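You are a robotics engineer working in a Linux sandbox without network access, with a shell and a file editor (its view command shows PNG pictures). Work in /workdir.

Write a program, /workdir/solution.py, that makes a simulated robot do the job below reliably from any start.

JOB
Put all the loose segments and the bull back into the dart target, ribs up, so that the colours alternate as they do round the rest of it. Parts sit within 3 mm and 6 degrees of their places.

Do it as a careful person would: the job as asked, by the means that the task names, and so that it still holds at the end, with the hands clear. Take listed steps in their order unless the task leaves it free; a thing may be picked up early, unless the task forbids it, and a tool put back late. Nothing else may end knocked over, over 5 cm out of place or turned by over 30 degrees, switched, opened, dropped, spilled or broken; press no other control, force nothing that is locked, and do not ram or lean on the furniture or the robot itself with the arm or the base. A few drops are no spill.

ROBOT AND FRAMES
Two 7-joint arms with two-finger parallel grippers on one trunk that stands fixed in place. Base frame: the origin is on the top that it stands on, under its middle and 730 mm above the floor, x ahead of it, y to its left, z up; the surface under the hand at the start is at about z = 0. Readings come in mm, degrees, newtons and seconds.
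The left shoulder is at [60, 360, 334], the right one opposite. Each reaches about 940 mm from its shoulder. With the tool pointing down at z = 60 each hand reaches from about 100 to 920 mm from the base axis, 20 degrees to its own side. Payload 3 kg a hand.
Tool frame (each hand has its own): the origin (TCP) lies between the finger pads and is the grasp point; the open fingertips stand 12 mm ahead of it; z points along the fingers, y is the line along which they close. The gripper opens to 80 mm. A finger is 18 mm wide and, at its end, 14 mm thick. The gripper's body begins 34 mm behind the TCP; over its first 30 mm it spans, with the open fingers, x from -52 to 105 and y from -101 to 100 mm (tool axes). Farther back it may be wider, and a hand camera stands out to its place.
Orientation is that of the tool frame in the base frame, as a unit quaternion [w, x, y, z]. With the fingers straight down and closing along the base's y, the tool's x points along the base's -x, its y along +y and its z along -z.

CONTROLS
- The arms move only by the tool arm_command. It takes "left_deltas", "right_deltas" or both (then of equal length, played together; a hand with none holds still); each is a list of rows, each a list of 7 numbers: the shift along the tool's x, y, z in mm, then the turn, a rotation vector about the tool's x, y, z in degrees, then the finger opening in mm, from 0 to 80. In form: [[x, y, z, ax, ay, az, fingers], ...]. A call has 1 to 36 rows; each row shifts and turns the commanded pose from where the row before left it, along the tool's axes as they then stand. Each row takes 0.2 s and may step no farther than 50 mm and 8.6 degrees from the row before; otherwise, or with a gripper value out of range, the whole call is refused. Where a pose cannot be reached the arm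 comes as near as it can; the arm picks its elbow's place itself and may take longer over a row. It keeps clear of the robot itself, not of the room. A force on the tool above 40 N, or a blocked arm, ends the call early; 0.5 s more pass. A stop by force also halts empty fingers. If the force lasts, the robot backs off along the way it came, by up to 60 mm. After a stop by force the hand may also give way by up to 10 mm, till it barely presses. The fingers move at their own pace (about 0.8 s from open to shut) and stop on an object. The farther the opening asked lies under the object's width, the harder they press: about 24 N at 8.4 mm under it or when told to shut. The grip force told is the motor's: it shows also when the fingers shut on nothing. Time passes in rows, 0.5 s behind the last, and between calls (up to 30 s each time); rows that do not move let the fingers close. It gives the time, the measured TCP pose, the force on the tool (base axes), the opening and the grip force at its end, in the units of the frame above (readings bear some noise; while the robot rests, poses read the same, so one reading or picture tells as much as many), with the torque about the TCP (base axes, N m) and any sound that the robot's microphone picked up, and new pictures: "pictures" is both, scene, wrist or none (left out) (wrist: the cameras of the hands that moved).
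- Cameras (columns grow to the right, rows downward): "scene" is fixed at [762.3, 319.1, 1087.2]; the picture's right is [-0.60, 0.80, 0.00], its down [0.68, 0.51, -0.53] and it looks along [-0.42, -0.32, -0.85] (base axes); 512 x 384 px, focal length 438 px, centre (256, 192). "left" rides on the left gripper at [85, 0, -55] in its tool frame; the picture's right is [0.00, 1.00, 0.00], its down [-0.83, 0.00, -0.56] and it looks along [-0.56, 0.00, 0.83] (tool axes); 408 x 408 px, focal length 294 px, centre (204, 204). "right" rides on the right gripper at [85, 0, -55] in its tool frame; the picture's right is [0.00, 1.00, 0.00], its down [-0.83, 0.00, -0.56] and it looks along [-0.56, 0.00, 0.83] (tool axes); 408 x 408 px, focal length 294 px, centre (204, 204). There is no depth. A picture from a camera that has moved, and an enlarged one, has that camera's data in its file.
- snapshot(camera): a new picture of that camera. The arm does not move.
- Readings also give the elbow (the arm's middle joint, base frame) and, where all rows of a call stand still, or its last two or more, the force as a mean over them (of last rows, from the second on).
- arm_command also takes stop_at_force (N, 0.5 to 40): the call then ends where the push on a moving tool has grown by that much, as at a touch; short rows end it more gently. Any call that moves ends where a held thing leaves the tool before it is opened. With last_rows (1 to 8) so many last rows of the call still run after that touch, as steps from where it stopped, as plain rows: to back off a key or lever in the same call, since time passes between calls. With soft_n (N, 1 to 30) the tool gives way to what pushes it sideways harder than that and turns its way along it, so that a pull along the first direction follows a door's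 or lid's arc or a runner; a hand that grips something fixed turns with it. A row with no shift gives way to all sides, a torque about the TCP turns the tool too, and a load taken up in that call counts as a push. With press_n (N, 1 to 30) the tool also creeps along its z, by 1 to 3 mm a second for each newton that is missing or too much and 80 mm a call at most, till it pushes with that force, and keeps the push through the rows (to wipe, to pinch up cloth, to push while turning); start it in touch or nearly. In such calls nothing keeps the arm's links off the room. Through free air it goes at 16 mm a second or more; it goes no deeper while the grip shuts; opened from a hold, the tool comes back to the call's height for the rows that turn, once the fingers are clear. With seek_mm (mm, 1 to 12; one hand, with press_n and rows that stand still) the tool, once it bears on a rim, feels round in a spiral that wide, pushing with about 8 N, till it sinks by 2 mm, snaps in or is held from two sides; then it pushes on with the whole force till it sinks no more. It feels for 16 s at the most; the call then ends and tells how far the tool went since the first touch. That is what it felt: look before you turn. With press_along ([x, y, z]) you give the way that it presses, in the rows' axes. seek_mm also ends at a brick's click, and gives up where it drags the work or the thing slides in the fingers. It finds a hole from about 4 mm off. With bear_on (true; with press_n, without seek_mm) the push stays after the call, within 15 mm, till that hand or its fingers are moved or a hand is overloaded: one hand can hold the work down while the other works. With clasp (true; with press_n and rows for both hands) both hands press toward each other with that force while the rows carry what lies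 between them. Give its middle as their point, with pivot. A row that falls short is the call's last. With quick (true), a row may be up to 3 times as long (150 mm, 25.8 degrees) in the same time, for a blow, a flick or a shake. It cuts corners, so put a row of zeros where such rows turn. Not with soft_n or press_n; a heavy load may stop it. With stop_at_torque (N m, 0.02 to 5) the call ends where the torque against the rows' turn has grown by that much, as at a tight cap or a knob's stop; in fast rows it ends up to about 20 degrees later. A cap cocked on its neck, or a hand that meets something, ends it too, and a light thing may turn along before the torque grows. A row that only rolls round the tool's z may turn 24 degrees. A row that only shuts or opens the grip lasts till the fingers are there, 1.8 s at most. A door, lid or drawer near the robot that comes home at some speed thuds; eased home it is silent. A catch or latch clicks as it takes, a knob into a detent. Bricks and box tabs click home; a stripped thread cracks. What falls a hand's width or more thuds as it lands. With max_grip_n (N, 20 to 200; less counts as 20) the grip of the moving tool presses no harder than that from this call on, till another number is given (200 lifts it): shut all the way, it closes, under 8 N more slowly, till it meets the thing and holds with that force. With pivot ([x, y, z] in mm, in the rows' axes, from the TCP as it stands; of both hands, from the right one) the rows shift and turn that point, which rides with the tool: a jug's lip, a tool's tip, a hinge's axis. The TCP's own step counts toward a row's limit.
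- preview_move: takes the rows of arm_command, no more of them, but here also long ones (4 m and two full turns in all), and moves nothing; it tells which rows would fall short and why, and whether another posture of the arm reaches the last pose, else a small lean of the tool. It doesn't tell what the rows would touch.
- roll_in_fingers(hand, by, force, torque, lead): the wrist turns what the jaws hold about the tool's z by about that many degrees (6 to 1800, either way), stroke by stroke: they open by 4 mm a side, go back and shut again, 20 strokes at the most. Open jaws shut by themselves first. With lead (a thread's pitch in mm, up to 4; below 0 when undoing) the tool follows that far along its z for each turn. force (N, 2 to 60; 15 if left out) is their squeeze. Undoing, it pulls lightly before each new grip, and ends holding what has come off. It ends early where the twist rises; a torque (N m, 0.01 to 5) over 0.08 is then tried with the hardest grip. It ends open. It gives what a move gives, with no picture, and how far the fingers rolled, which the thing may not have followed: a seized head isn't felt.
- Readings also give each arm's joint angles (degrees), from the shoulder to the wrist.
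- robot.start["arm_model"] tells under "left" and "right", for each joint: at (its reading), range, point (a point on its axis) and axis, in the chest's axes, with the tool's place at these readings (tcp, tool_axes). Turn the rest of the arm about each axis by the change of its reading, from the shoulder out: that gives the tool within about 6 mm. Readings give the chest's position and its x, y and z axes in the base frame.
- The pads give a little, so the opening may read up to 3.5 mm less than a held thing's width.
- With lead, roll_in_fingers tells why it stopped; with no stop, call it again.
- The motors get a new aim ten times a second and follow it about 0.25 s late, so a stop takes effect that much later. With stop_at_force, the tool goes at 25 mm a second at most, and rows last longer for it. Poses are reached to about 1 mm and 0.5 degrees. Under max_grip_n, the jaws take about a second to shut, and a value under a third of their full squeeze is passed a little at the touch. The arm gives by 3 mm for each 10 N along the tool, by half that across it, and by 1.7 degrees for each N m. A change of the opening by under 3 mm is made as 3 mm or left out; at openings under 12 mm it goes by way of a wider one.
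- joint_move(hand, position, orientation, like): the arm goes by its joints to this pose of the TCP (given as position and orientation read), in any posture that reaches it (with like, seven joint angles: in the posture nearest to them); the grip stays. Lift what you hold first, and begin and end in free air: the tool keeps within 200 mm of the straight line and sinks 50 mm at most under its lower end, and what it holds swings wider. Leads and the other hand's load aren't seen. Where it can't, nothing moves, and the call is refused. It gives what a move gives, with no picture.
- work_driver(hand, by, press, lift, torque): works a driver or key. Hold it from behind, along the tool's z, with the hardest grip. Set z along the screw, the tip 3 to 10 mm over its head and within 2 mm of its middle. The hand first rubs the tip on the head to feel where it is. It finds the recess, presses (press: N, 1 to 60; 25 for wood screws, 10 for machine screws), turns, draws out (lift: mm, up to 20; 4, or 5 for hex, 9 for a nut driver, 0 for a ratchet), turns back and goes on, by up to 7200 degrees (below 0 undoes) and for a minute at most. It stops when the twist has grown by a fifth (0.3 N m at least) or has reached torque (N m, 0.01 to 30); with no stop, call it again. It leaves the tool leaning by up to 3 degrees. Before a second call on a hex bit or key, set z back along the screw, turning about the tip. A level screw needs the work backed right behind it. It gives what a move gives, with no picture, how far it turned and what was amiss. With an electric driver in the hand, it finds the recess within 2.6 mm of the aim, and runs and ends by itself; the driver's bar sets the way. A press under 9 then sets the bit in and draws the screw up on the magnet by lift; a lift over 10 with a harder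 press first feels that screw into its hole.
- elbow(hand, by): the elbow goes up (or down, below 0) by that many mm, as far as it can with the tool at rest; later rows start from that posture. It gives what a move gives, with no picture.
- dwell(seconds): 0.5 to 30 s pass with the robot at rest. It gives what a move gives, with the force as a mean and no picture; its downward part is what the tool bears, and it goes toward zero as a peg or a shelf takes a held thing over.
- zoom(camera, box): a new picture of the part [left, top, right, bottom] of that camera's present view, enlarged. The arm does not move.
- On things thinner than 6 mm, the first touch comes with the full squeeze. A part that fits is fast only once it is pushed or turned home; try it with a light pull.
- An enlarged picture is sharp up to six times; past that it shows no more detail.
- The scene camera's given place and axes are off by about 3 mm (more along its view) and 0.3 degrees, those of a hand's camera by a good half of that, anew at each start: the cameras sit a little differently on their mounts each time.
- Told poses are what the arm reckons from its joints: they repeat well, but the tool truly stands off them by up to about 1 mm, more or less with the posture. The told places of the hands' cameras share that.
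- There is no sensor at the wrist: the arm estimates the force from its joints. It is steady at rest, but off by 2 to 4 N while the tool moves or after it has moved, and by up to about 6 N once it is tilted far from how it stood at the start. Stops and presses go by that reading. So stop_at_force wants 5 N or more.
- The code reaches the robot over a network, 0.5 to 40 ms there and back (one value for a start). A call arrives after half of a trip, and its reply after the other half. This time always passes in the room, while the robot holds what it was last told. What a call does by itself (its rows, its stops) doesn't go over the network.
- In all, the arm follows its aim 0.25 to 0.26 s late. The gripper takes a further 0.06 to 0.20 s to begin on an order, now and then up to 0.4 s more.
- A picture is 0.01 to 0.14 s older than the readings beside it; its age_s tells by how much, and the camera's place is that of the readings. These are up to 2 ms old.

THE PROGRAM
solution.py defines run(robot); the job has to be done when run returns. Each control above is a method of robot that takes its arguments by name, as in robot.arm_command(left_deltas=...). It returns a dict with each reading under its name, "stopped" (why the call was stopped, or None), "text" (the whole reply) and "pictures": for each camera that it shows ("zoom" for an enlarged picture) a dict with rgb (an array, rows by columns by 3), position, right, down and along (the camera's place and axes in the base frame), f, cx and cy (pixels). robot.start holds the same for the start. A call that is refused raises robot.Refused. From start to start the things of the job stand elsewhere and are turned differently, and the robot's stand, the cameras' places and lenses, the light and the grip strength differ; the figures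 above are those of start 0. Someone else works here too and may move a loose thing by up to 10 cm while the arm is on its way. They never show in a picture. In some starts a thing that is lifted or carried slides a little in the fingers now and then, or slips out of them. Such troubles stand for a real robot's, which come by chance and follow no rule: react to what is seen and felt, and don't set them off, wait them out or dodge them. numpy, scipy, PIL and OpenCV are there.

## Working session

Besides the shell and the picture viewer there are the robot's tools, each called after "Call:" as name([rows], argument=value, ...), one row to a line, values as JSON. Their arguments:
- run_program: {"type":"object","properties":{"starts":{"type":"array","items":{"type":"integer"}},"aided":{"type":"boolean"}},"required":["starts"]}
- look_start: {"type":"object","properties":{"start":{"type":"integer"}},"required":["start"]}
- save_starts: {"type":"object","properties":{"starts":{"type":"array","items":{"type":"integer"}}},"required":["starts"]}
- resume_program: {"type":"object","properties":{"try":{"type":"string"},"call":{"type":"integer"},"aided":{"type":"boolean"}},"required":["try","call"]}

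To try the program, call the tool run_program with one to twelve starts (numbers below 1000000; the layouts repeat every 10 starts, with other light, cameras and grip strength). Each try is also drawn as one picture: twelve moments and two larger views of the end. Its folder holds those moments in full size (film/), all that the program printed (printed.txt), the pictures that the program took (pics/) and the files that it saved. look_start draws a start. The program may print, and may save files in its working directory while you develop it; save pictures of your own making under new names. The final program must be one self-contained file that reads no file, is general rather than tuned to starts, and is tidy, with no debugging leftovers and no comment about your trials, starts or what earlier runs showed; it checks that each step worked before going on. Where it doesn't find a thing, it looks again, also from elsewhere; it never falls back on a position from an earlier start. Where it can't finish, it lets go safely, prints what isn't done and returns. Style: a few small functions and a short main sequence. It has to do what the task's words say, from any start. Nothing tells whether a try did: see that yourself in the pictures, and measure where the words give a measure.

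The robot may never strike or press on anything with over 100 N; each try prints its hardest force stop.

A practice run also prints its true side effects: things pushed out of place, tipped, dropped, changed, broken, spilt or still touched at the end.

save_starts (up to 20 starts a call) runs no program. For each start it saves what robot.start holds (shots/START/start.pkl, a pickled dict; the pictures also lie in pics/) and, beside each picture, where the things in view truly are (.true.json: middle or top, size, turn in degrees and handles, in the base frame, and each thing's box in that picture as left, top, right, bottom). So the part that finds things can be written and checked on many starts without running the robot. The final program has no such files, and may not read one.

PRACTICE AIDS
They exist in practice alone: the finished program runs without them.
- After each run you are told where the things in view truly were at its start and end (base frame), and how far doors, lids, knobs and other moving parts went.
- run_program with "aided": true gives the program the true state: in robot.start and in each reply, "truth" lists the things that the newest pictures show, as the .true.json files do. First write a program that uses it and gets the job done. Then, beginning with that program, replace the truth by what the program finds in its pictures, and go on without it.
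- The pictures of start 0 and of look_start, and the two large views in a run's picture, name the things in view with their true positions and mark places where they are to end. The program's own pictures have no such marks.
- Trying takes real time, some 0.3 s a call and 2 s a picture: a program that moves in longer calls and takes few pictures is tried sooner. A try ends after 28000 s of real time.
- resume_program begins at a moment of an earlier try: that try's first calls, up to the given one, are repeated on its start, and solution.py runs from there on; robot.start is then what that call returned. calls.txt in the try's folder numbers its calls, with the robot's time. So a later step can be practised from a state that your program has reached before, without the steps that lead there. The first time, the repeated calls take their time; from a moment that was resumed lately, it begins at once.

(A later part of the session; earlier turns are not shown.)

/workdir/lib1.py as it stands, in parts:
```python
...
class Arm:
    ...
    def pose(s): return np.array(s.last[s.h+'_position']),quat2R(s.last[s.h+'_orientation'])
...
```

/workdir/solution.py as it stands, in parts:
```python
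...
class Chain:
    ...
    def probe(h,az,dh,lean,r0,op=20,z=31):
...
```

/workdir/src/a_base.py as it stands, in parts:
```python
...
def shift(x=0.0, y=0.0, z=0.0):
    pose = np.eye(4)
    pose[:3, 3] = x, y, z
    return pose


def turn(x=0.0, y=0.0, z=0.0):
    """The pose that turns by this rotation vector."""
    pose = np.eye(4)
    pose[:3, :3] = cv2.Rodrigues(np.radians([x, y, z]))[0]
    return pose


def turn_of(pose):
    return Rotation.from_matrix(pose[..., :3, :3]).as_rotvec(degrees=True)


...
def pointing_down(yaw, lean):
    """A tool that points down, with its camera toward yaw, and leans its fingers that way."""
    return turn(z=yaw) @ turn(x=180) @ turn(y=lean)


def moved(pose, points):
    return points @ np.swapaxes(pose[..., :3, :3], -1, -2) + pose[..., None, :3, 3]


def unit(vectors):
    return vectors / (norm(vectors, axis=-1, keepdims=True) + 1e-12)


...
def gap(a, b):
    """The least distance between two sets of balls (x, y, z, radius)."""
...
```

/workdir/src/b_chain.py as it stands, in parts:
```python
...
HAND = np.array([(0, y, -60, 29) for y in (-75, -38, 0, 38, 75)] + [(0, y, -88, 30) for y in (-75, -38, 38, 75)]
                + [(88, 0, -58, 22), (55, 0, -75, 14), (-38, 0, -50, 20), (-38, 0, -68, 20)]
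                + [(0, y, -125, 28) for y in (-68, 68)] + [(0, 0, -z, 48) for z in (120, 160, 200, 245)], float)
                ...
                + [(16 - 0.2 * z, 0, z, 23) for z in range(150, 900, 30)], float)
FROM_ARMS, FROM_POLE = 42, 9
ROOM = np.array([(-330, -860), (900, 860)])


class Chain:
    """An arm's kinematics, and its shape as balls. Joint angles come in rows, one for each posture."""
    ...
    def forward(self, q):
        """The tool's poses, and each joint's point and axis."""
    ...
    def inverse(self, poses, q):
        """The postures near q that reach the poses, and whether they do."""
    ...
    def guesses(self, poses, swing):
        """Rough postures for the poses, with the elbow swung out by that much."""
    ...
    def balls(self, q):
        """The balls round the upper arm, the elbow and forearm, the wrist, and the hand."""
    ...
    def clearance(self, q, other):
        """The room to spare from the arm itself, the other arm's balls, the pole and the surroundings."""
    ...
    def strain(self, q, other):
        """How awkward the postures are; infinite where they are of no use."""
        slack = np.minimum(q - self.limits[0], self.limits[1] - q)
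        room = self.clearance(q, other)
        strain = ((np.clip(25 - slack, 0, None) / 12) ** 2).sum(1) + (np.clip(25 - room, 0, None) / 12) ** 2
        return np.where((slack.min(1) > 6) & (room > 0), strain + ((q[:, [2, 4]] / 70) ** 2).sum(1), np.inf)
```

```bash
cd /workdir; cat $(ls -d runs/* | tail -1)/printed.txt | cut -c1-220
```

```text
[346.3, 727.3, 247.6] [29.7, -29.5, -79.8, 135.1, -29.3, 59.7, -0.7]
right -20 0 39 20 r 141.0 gap 30 [ 88.   0. -58.  22.] upper 161 j4 173 row 17, 18, 19, 20, 21, 22, 23, 24, 25, 26, 27, 28, 29, 30, 31, 32, 33, 34, 35 (row 17: the arm would meet the
right -20 20 39 20 r 144.5 gap 36 [ 88.   0. -58.  22.] upper 158 j4 172 row 16, 17, 18, 19, 20, 21, 22, 23, 24, 25, 26, 27, 28, 29, 30, 31, 32, 33, 34, 35 (row 16: the arm would meet
right -20 -40 39 20 r 137.5 gap 41 [ 88.   0. -58.  22.] upper 152 j4 174 row 18, 19, 20, 21, 22, 23, 24, 25, 26, 27, 28, 29, 30, 31, 32, 33, 34, 35 (row 18: the arm would meet the rob
right -20 0 48 20 r 127.0 gap 32 [ 88.   0. -58.  22.] upper 155 j4 169 row 21, 22, 23, 24, 25, 26, 27, 28, 29, 30, 31, 32, 33, 34, 35 (row 21: the arm would meet the robot's body; s
right -20 20 48 20 r 127.0 gap 33 [ 88.   0. -58.  22.] upper 159 j4 169 row 21, 22, 23, 24, 25, 26, 27, 28, 29, 30, 31, 32, 33, 34, 35 (row 21: the arm would meet the robot's body; s
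right -20 -40 48 20 r 130.5 gap 40 [ 88.   0. -58.  22.] upper 151 j4 170 row 20, 21, 22, 23, 24, 25, 26, 27, 28, 29, 30, 31, 32, 33, 34, 35 (row 20: the arm would meet the robot's bod
right -20 0 56 20 r 113.0 gap 33 [ 88.   0. -58.  22.] upper 155 j4 165 row 25, 26, 27, 28, 29, 30, 31, 32, 33, 34, 35 (row 25: the arm would meet the robot's body; short by 4.0 mm a
right -20 20 56 20 r 120.0 gap 40 [ 88.   0. -58.  22.] upper 156 j4 165 row 23, 24, 25, 26, 27, 28, 29, 30, 31, 32, 33, 34, 35 (row 23: the arm would meet the robot's body; short by 
right -20 -40 56 20 r 134.0 gap 54 [ 88.   0. -58.  22.] upper 165 j4 164 row 19, 20, 21, 22, 23, 24, 25, 26, 27, 28, 29, 30, 31, 32, 33, 34, 35 (row 19: the arm would meet the robot's
right -20 0 62 20 r 106.0 gap 37 [ 88.   0. -58.  22.] upper 158 j4 162 row 27, 28, 29, 30, 31, 32, 33, 34, 35 (row 27: the arm would meet the robot's body; short by 5.0 mm and 0.0 d
right -20 20 62 20 r 123.5 gap 54 [ 88.   0. -58.  22.] upper 164 j4 160 row 22, 23, 24, 25, 26, 27, 28, 29, 30, 31, 32, 33, 34, 35 (row 22: the arm would meet the robot's body; short
right -20 -40 62 20 r 137.5 gap 62 [  0. -75. -60.  29.] upper 163 j4 160 row 18, 19, 20, 21, 22, 23, 24, 25, 26, 27, 28, 29, 30, 31, 32, 33, 34, 35 (row 18: the arm would meet the rob
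right -20 0 62 80 r 106.0 gap 37 [ 88.   0. -58.  22.] upper 160 j4 162 row 27, 28, 29, 30, 31, 32, 33, 34, 35 (row 27: the arm would meet the robot's body; short by 5.0 mm and 0.0 d
right -20 0 56 0 r 113.0 gap 33 [ 88.   0. -58.  22.] upper 158 j4 165 row 25, 26, 27, 28, 29, 30, 31, 32, 33, 34, 35 (row 25: the arm would meet the robot's body; short by 4.0 mm a
right -70 0 48 20 r 120.0 gap 25 [ 88.   0. -58.  22.] upper 150 j4 170 row 23, 24, 25, 26, 27, 28, 29, 30, 31, 32, 33, 34, 35 (row 23: the arm would meet the robot's body; short by 
right -70 0 56 20 r 106.0 gap 26 [ 88.   0. -58.  22.] upper 154 j4 166 row 27, 28, 29, 30, 31, 32, 33, 34, 35 (row 27: the arm would meet the robot's body; short by 4.0 mm and 0.0 d
right 20 0 48 20 r 130.5 gap 36 [ 88.   0. -58.  22.] upper 152 j4 168 row 20, 21, 22, 23, 24, 25, 26, 27, 28, 29, 30, 31, 32, 33, 34, 35 (row 20: the arm would meet the robot's bod
right 20 0 56 20 r 116.5 gap 36 [ 88.   0. -58.  22.] upper 160 j4 165 row 24, 25, 26, 27, 28, 29, 30, 31, 32, 33, 34, 35 (row 24: the arm would meet the robot's body; short by 4.0 
[346.0, -727.3, 247.9] [29.6, -29.2, -79.7, 135.0, -29.1, 59.9, -0.6]
left 35 180 0 20 r 154.0 gap 34 [-38.   0. -50.  20.] upper 447 j4 104 row 19, 20, 21, 22, 23, 24, 25, 26, 27, 28, 29, 30, 31, 32, 33, 34, 35 (row 19: the arm would meet the robot's
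left 35 180 -13 20 r 143.5 gap 36 [-38.   0. -50.  20.] upper 434 j4 107 row 22, 23, 24, 25, 26, 27, 28, 29, 30, 31, 32, 33, 34, 35 (row 22: the arm would meet the robot's body; short
left 35 180 -26 20 r 129.5 gap 35 [-38.   0. -50.  20.] upper 427 j4 107 row 26, 27, 28, 29, 30, 31, 32, 33, 34, 35 (row 26: the arm would meet the robot's body; short by 5.0 mm and 0
left 35 180 -35 20 r 122.5 gap 38 [-38.   0. -50.  20.] upper 424 j4 106 row 28, 29, 30, 31, 32, 33, 34, 35 (row 28: the arm would meet the robot's body; short by 4.0 mm and 0.0 degre
left 35 150 -26 20 r 136.5 gap 44 [-38.   0. -50.  20.] upper 466 j4 97 row 24, 25, 26, 27, 28, 29, 30, 31, 32, 33, 34, 35 (row 24: the arm would meet the robot's body; short by 3.0 
left 35 150 0 20 r 157.5 gap 44 [-38.   0. -50.  20.] upper 446 j4 104 row 18, 19, 20, 21, 22, 23, 24, 25, 26, 27, 28, 29, 30, 31, 32, 33, 34, 35 (row 18: the arm would meet the rob
left 35 90 0 20 r 203.0 gap 37 [  0.  75. -60.  29.] upper 437 j4 109 row 5, 6, 7, 8, 9, 10, 11, 12, 13, 14, 15, 16, 17, 18, 19, 20, 21, 22, 23, 24, 25, 26, 27, 28, 29, 30, 31, 32,
left 35 0 0 20 r 210.0 gap 38 [ 88.   0. -58.  22.] upper 436 j4 109 row 2, 3, 4, 5, 6, 7, 8, 9, 10, 11, 12, 13, 14, 15, 16, 17, 18, 19, 20, 21, 22, 23, 24, 25, 26, 27, 28, 29, 30
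left 35 0 26 20 r 171.5 gap 39 [ 88.   0. -58.  22.] upper 423 j4 109 row 14, 15, 16, 17, 18, 19, 20, 21, 22, 23, 24, 25, 26, 27, 28, 29, 30, 31, 32, 33, 34, 35 (row 14: the arm wo
left 35 0 39 20 r 147.0 gap 36 [ 88.   0. -58.  22.] upper 423 j4 107 row 21, 22, 23, 24, 25, 26, 27, 28, 29, 30, 31, 32, 33, 34, 35 (row 21: the arm would meet the robot's body; s
left 35 0 50 20 r 126.0 gap 35 [ 88.   0. -58.  22.] upper 428 j4 104 row 27, 28, 29, 30, 31, 32, 33, 34, 35 (row 27: the arm would meet the robot's body; short by 6.0 mm and 0.0 d
left 35 30 39 20 r 147.0 gap 41 [ 88.   0. -58.  22.] upper 363 j4 109 row 21, 22, 23, 24, 25, 26, 27, 28, 29, 30, 31, 32, 33, 34, 35 (row 21: the arm would meet the robot's body; s
```

```bash
cd /workdir; cat > dev/probe.py <<'EOF'
import pickle
exec(open('src/a_base.py').read()+open('src/b_chain.py').read())
np.set_printoptions(precision=0,suppress=True,linewidth=200)
d=pickle.load(open('shots/0/start.pkl','rb')); F=Chain(d,'right').foot
groups={'old':HAND,'corner':np.array([(x,y,z,0) for x in(-30,30) for y in(-101,101) for z in(-34,-100)],float),
'box':np.array([(-52,y,z,0) for y in(-20,20) for z in(-40,-75)],float),'fing':np.array([(x,y,z,0) for x in(-9,9) for y in(-24,24) for z in(12,-20)],float),
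'cam':np.array([(105,y,z,0) for y in(-20,20) for z in(-45,-70)],float)}
for h,az,dh,lean,op,r,G,q,txt in pickle.load(open('runs/010_start0/probe.pkl','rb')):
    print(h,az,dh,lean,r,{k:int(gap(np.c_[moved(G,g[:,:3]),g[:,3]],F)) for k,g in groups.items()})
EOF
python3 dev/probe.py
```

```text
right -20 0 39 141.0 {'old': 30, 'corner': 105, 'box': 134, 'fing': 55, 'cam': 33}
right -20 20 39 144.5 {'old': 36, 'corner': 77, 'box': 130, 'fing': 51, 'cam': 30}
right -20 -40 39 137.5 {'old': 36, 'corner': 39, 'box': 111, 'fing': 38, 'cam': 29}
right -20 0 48 127.0 {'old': 32, 'corner': 100, 'box': 118, 'fing': 42, 'cam': 35}
right -20 20 48 127.0 {'old': 33, 'corner': 71, 'box': 111, 'fing': 34, 'cam': 28}
right -20 -40 48 130.5 {'old': 39, 'corner': 41, 'box': 102, 'fing': 31, 'cam': 32}
right -20 0 56 113.0 {'old': 32, 'corner': 94, 'box': 102, 'fing': 29, 'cam': 36}
right -20 20 56 120.0 {'old': 40, 'corner': 72, 'box': 102, 'fing': 27, 'cam': 36}
right -20 -40 56 134.0 {'old': 54, 'corner': 49, 'box': 103, 'fing': 35, 'cam': 47}
right -20 0 62 106.0 {'old': 37, 'corner': 92, 'box': 93, 'fing': 23, 'cam': 41}
right -20 20 62 123.5 {'old': 53, 'corner': 78, 'box': 103, 'fing': 31, 'cam': 51}
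right -20 -40 62 137.5 {'old': 62, 'corner': 56, 'box': 104, 'fing': 39, 'cam': 60}
right -20 0 62 106.0 {'old': 37, 'corner': 92, 'box': 93, 'fing': 23, 'cam': 41}
right -20 0 56 113.0 {'old': 32, 'corner': 94, 'box': 102, 'fing': 29, 'cam': 36}
right -70 0 48 120.0 {'old': 25, 'corner': 66, 'box': 111, 'fing': 35, 'cam': 28}
right -70 0 56 106.0 {'old': 26, 'corner': 59, 'box': 95, 'fing': 22, 'cam': 30}
right 20 0 48 130.5 {'old': 35, 'corner': 103, 'box': 122, 'fing': 45, 'cam': 38}
right 20 0 56 116.5 {'old': 36, 'corner': 96, 'box': 105, 'fing': 32, 'cam': 40}
left 35 180 0 154.0 {'old': 34, 'corner': 93, 'box': 39, 'fing': 73, 'cam': 193}
left 35 180 -13 143.5 {'old': 35, 'corner': 92, 'box': 41, 'fing': 61, 'cam': 187}
left 35 180 -26 129.5 {'old': 35, 'corner': 90, 'box': 40, 'fing': 46, 'cam': 171}
left 35 180 -35 122.5 {'old': 38, 'corner': 90, 'box': 42, 'fing': 39, 'cam': 161}
left 35 150 -26 136.5 {'old': 44, 'corner': 47, 'box': 39, 'fing': 41, 'cam': 164}
left 35 150 0 157.5 {'old': 43, 'corner': 42, 'box': 38, 'fing': 65, 'cam': 182}
left 35 90 0 203.0 {'old': 36, 'corner': 40, 'box': 124, 'fing': 105, 'cam': 145}
left 35 0 0 210.0 {'old': 37, 'corner': 139, 'box': 196, 'fing': 128, 'cam': 43}
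left 35 0 26 171.5 {'old': 38, 'corner': 123, 'box': 166, 'fing': 87, 'cam': 41}
left 35 0 39 147.0 {'old': 36, 'corner': 111, 'box': 141, 'fing': 62, 'cam': 38}
left 35 0 50 126.0 {'old': 34, 'corner': 101, 'box': 117, 'fing': 42, 'cam': 38}
left 35 30 39 147.0 {'old': 41, 'corner': 64, 'box': 127, 'fing': 51, 'cam': 34}
```

```bash
cd /workdir; python3 - <<'EOF'
s=open('src/b_chain.py').read()
i=s.index('HAND = '); j=s.index('FOOT = ')
s=s[:i]+'''# Balls (x, y, z, radius) round a hand in the tool's frame, round an arm's foot, and round the pole between the arms.
HAND = np.array([(0, y, -60, 29) for y in (-75, -38, 0, 38, 75)] + [(0, y, -88, 30) for y in (-75, -38, 38, 75)]
                + [(x, y, z, 3) for x in (-30, 30) for y in (-101, 101) for z in (-34, -100)]
                + [(-52, y, z, 2) for y in (-20, 20) for z in (-40, -75)] + [(0, y, 3, 4) for y in (-47, 47)]
                + [(88, 0, -58, 22), (55, 0, -75, 14), (-38, 0, -50, 20), (-38, 0, -68, 20)]
                + [(0, y, -125, 28) for y in (-68, 68)] + [(0, 0, -z, 48) for z in (120, 160, 200, 245)], float)
'''+s[j:]
s=s.replace('FROM_ARMS, FROM_POLE = 42, 9','FROM_ARMS, FROM_POLE = 41, 9')
s=s.replace('''ROOM = np.array([(-330, -860), (900, 860)])
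''','''ROOM = np.array([(-330, -830), (900, 900)])      # the arms keep between these corners
# Points on the side of the gripper's body and camera that may come near the table, in the tool's frame.
UNDERSIDE = np.array([(x, y, z) for x in (-24, 24) for y in range(-100, 101, 10) for z in (-34, -50, -65)]
                     + [(x, y, z) for x, near in ((-52, -34), (70, -36), (105, -43)) for y in (-20, -7, 7, 20)
                        for z in (near, near - 15, near - 30)], float)
CAMERA, SIGHT = np.array([85, 0, -55]), unit(np.array([-0.56, 0, 0.83]))
''')
s=s.replace('''        return np.where((slack.min(1) > 6)''','''        return np.where((slack.min(1) > 5.5)''')
open('src/b_chain.py','w').write(s)
EOF
cat > src/c_arm.py <<'EOF'
# ---------------------------------------------------------------- moving an arm

PARKED = np.array([28.0, -40, -70, 125, -40, 70, 0])
OVER_ALL = 42                                      # nothing on the table or the board stands as high as this


class Trouble(Exception):
    """A step didn't work."""


def finger_points(opening):
    """Points round the ends of both fingers, in the tool's frame."""
    return np.array([(x, side * (opening / 2 + y), z) for x in (-9, 0, 9) for side in (-1, 1) for y in (0, 7, 14)
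                     for z in (12, 0)])


class Arm(Chain):
    """An arm of the robot. `aim` is its commanded pose, `pose` the measured one."""

    def __init__(self, robot, name):
        super().__init__(robot.start, name)
        self.robot, self.name, self.other = robot, name, None
        self.random = np.random.default_rng(0)
        self.opening, self.load = 80, np.empty((0, 3))
        self.note(robot.start)
        self.aim = self.pose

    def note(self, reply):
        self.q, self.width = np.array(reply[self.name + "_joint angles"]), reply[self.name + "_grip_width"]
        self.pose = shift(*reply[self.name + "_position"])
        self.pose[:3, :3] = Rotation.from_quat(np.roll(reply[self.name + "_orientation"], -1)).as_matrix()

    def call(self, control, goal, **arguments):
        """Runs a control and tells whether the tool got to the goal."""
        try:
            reply = getattr(self.robot, control)(**arguments)
        except self.robot.Refused as refusal:
            raise Trouble(f"{control} was refused: {refusal}") from None
        self.note(reply)
        miss = inv(goal) @ self.pose
        arrived = not reply["stopped"] and norm(miss[:3, 3]) < 3 and norm(turn_of(miss)) < 2
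        self.aim = goal if arrived else self.pose
        return arrived

    def slide(self, goal, opening=None, step=25, **options):
        """Moves the tool along a straight line."""
        self.opening = self.opening if opening is None else opening
        way = inv(self.aim) @ goal
        count = min(36, int(max(norm(way[:3, 3]) / step, norm(turn_of(way)) / 6)) + 1)
        poses = [shift(*k * way[:3, 3]) @ turn(*k * turn_of(way)) for k in np.linspace(0, 1, count + 1)]
        steps = inv(poses[:-1]) @ poses[1:]
        rows = np.c_[steps[:, :3, 3], turn_of(steps), np.full(count, self.opening)].tolist()
        return self.call("arm_command", goal, **{self.name + "_deltas": rows}, **options)

    def touch(self, goal):
        """Moves slowly, and no farther than to a touch."""
        return self.slide(goal, step=3, stop_at_force=5)

    def grip(self, opening):
        self.slide(self.aim, opening)

    def body(self, q):
        return np.vstack([link[0] for link in self.balls(q)] + [self.foot])

    def postures(self, poses, lift=0):
        """For each pose the least strain to work there, and the posture for it `lift` higher up."""
        other, count = self.other.body(PARKED), len(poses)
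        q = np.vstack([self.guesses(poses, swing) for swing in (0, -45, 45)])
        strain, poses = np.zeros(len(q)), np.tile(poses, (3, 1, 1))
        for height in sorted({0, lift}):
            alive = np.isfinite(strain)
            if alive.any():
                q[alive], reached = self.inverse(shift(z=height) @ poses[alive], q[alive])
                strain[alive] = np.where(reached, np.maximum(strain[alive], self.strain(q[alive], other)), np.inf)
        best = strain.reshape(3, count).argmin(0) * count + np.arange(count)
        return strain[best], q[best]

    def levelled(self, q, ends, shares, rise=0):
        """The postures near q whose tool has the height and lean that lie at these shares between two poses."""
        tool = self.forward(q)[0]
        wanted = ends[0, 2] + shares[:, None] * (ends[1, 2] - ends[0, 2])
        up = unit(wanted[:, :3])
        axis = np.cross(up, tool[:, 2, :3])
        angle = np.arctan2(norm(axis, axis=1), (up * tool[:, 2, :3]).sum(1))
        tool[:, :3, :3] = tool[:, :3, :3] @ Rotation.from_rotvec(unit(axis) * angle[:, None]).as_matrix()
        tool[:, 2, 3] = wanted[:, 3] + rise
        return self.inverse(tool, q)[0]

    def leg(self, start, end):
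        """Postures that lead from one posture to another without touching anything, or None."""
        ends, other = self.forward([start, end])[0], self.other.body(self.other.q)
        points = np.vstack([UNDERSIDE, finger_points(self.opening), self.load])
        floor = min(OVER_ALL, moved(ends, points)[..., 2].min() - 3)
        least = min(0, self.clearance([start, end], other).min() - 1)
        for count in (1, 2, 3, 5):
            shares = np.linspace(0, 1, count + 1)
            stops = self.levelled(start + shares[:, None] * (end - start), ends, shares)
            stops[0], stops[-1] = start, end
            q = np.vstack([np.linspace(a, b, int(abs(b - a).max() / 4) + 3) for a, b in zip(stops, stops[1:])])
            tool = self.forward(q)[0]
            steady = tool[:, 2, 3].max() < ends[:, 2, 3].max() + 15 and (tool[:, 2, :3] @ ends[0, 2, :3]).min() > 0.99
            if (moved(tool, points)[..., 2].min() > floor and (steady or not len(self.load))
                    and self.clearance(q, other).min() > least):
                return list(stops[1:])
        return None

    def route(self, goal):
        """The direct way to a posture or, failing that, one by way of a posture farther and farther off it."""
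        direct, ends = self.leg(self.q, goal), self.forward([self.q, goal])[0]
        if direct:
            return direct
        for spread in np.linspace(8, 60, 120):
            middle = np.clip((self.q + goal) / 2 + self.random.normal(0, spread, (1, 7)), *self.limits)
            middle = self.levelled(middle, ends, np.array([0.5]), self.random.uniform(0, 4 * spread))
            if np.isfinite(self.strain(middle, self.other.body(self.other.q))[0]):
                first = self.leg(self.q, middle[0])
                second = first and self.leg(middle[0], goal)
                if second:
                    return first + second
        raise Trouble(f"the {self.name} arm finds no clear way")

    def travel(self, q, pose=None):
        """Goes to a posture by the joints, after parking the other arm."""
        if q is not PARKED:
            self.other.park()
        held = self.width
        for stop in self.route(q):
            goal = pose if pose is not None and np.array_equal(stop, q) else self.forward(stop)[0][0]
            if not self.call("joint_move", goal, hand=self.name, position=goal[:3, 3].tolist(), like=stop.tolist(),
                             orientation=np.roll(Rotation.from_matrix(goal[:3, :3]).as_quat(), 1).tolist()):
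                raise Trouble(f"the {self.name} arm was stopped on its way")
            if len(self.load) and self.width < held - 2:
                return

    def park(self):
        if abs(self.q - PARKED).max() > 8:
            self.travel(PARKED)

    def view(self):
        return View(self.robot.snapshot(camera=self.name)["pictures"][self.name])

    def peer(self, point, distance, lean=34):
        """Takes a picture of a point from that far off. At a lean of 34 the camera looks straight down."""
        options = np.array([(yaw, lean + more) for yaw in range(0, 360, 30) for more in (0, -14, 14)])
        back = shift(*-(CAMERA + distance * SIGHT))
        poses = np.array([shift(*point) @ pointing_down(*option) @ back for option in options])
        strain, q = self.postures(poses)
        best = np.argmin(strain + abs(options[:, 1] - lean) / 7)
        if not np.isfinite(strain[best]):
            raise Trouble(f"the {self.name} camera can't get there")
        self.travel(q[best], poses[best])
        return self.view()


EOF
cat src/a_base.py src/b_chain.py src/c_arm.py > solution.py; cat >> solution.py <<'EOF'
import pickle,time
np.set_printoptions(precision=0,suppress=True,linewidth=200)
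def View(p): return p
def run(robot):
    L,R=Arm(robot,'left'),Arm(robot,'right'); L.other,R.other=R,L
    for a in sorted((L,R),key=lambda a:abs(a.pose[1,3])): a.park()
    P={'scene':(robot.snapshot(camera='scene')['pictures']['scene'],L.q,R.q)}
    for a,s in ((L,1),(R,-1)):
        for x,y in ((150,580),(460,540),(460,170),(150,150)):
            t=time.time()
            try: v=a.peer([x,y*s,0],430)
            except Trouble as e: print(x,y,e); continue
            P[x,y*s]=(v,L.q,R.q); print(a.name,x,y,a.q,v['position'],round(time.time()-t,1))
    R.park()
    pickle.dump(P,open('survey.pkl','wb'))
EOF
python3 - <<'EOF'
import pickle
exec(open('solution.py').read())
d=pickle.load(open('shots/0/start.pkl','rb'))
c=Chain(d,'left');print(c.forward(PARKED)[0][0]); b=np.concatenate(c.balls(PARKED),1)[0]; print((b[:,:3]+b[:,3:]).max(0),(b[:,:3]-b[:,3:]).min(0),c.clearance(PARKED,Chain(d,'right').foot))
EOF
```

```text
[[ -1.  -0.   0. 360.]
 [ -0.   1.   0. 771.]
 [ -0.   0.  -1. 358.]
 [  0.   0.   0.   1.]]
[430. 877. 701.] [-148.  239.  276.] [23.]
```

```bash
cd /workdir; python3 - <<'EOF'
import pickle
exec(open('solution.py').read())
d=pickle.load(open('shots/0/start.pkl','rb'))
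c=Chain(d,'left');r=Chain(d,'right')
for q in ([28,-45,-45,140,-30,80,0],[28,-50,-50,140,-35,85,20],[28,-55,-45,135,-35,90,20],[25,-50,-45,130,-32,90,15]):
    q=np.array(q,float)
    print(np.round(c.forward(q)[0][0],2).tolist()); b=np.concatenate(c.balls(q),1)[0]; print((b[:,:3]+b[:,3:]).max(0),(b[:,:3]-b[:,3:]).min(0),c.clearance(q,np.vstack([l[0] for l in r.balls(q)])),r.clearance(q,b))
EOF
```

```text
[[-1.0, 0.0, -0.05, 394.93], [0.0, 1.0, -0.01, 534.84], [0.05, -0.01, -1.0, 372.44], [0.0, 0.0, 0.0, 1.0]]
[456. 641. 714.] [-156.  239.  276.] [97.] [97.]
[[-0.92, -0.38, -0.09, 363.06], [-0.38, 0.93, -0.03, 573.33], [0.09, 0.0, -1.0, 361.59], [0.0, 0.0, 0.0, 1.0]]
[441. 684. 692.] [-169.  239.  276.] [97.] [97.]
[[-0.93, -0.37, 0.0, 359.07], [-0.37, 0.93, -0.01, 580.27], [-0.0, -0.01, -1.0, 425.33], [0.0, 0.0, 0.0, 1.0]]
[428. 689. 718.] [-181.  239.  276.] [97.] [97.]
[[-0.92, -0.39, 0.0, 361.49], [-0.39, 0.92, -0.01, 604.95], [0.0, -0.01, -1.0, 445.18], [0.0, 0.0, 0.0, 1.0]]
[431. 714. 738.] [-174.  237.  276.] [97.] [97.]
```

```bash
cd /workdir; sed -i 's/^PARKED = .*/PARKED = np.array([28.0, -55, -45, 135, -35, 90, 20])/' src/c_arm.py solution.py
```

```text
(no output)
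```

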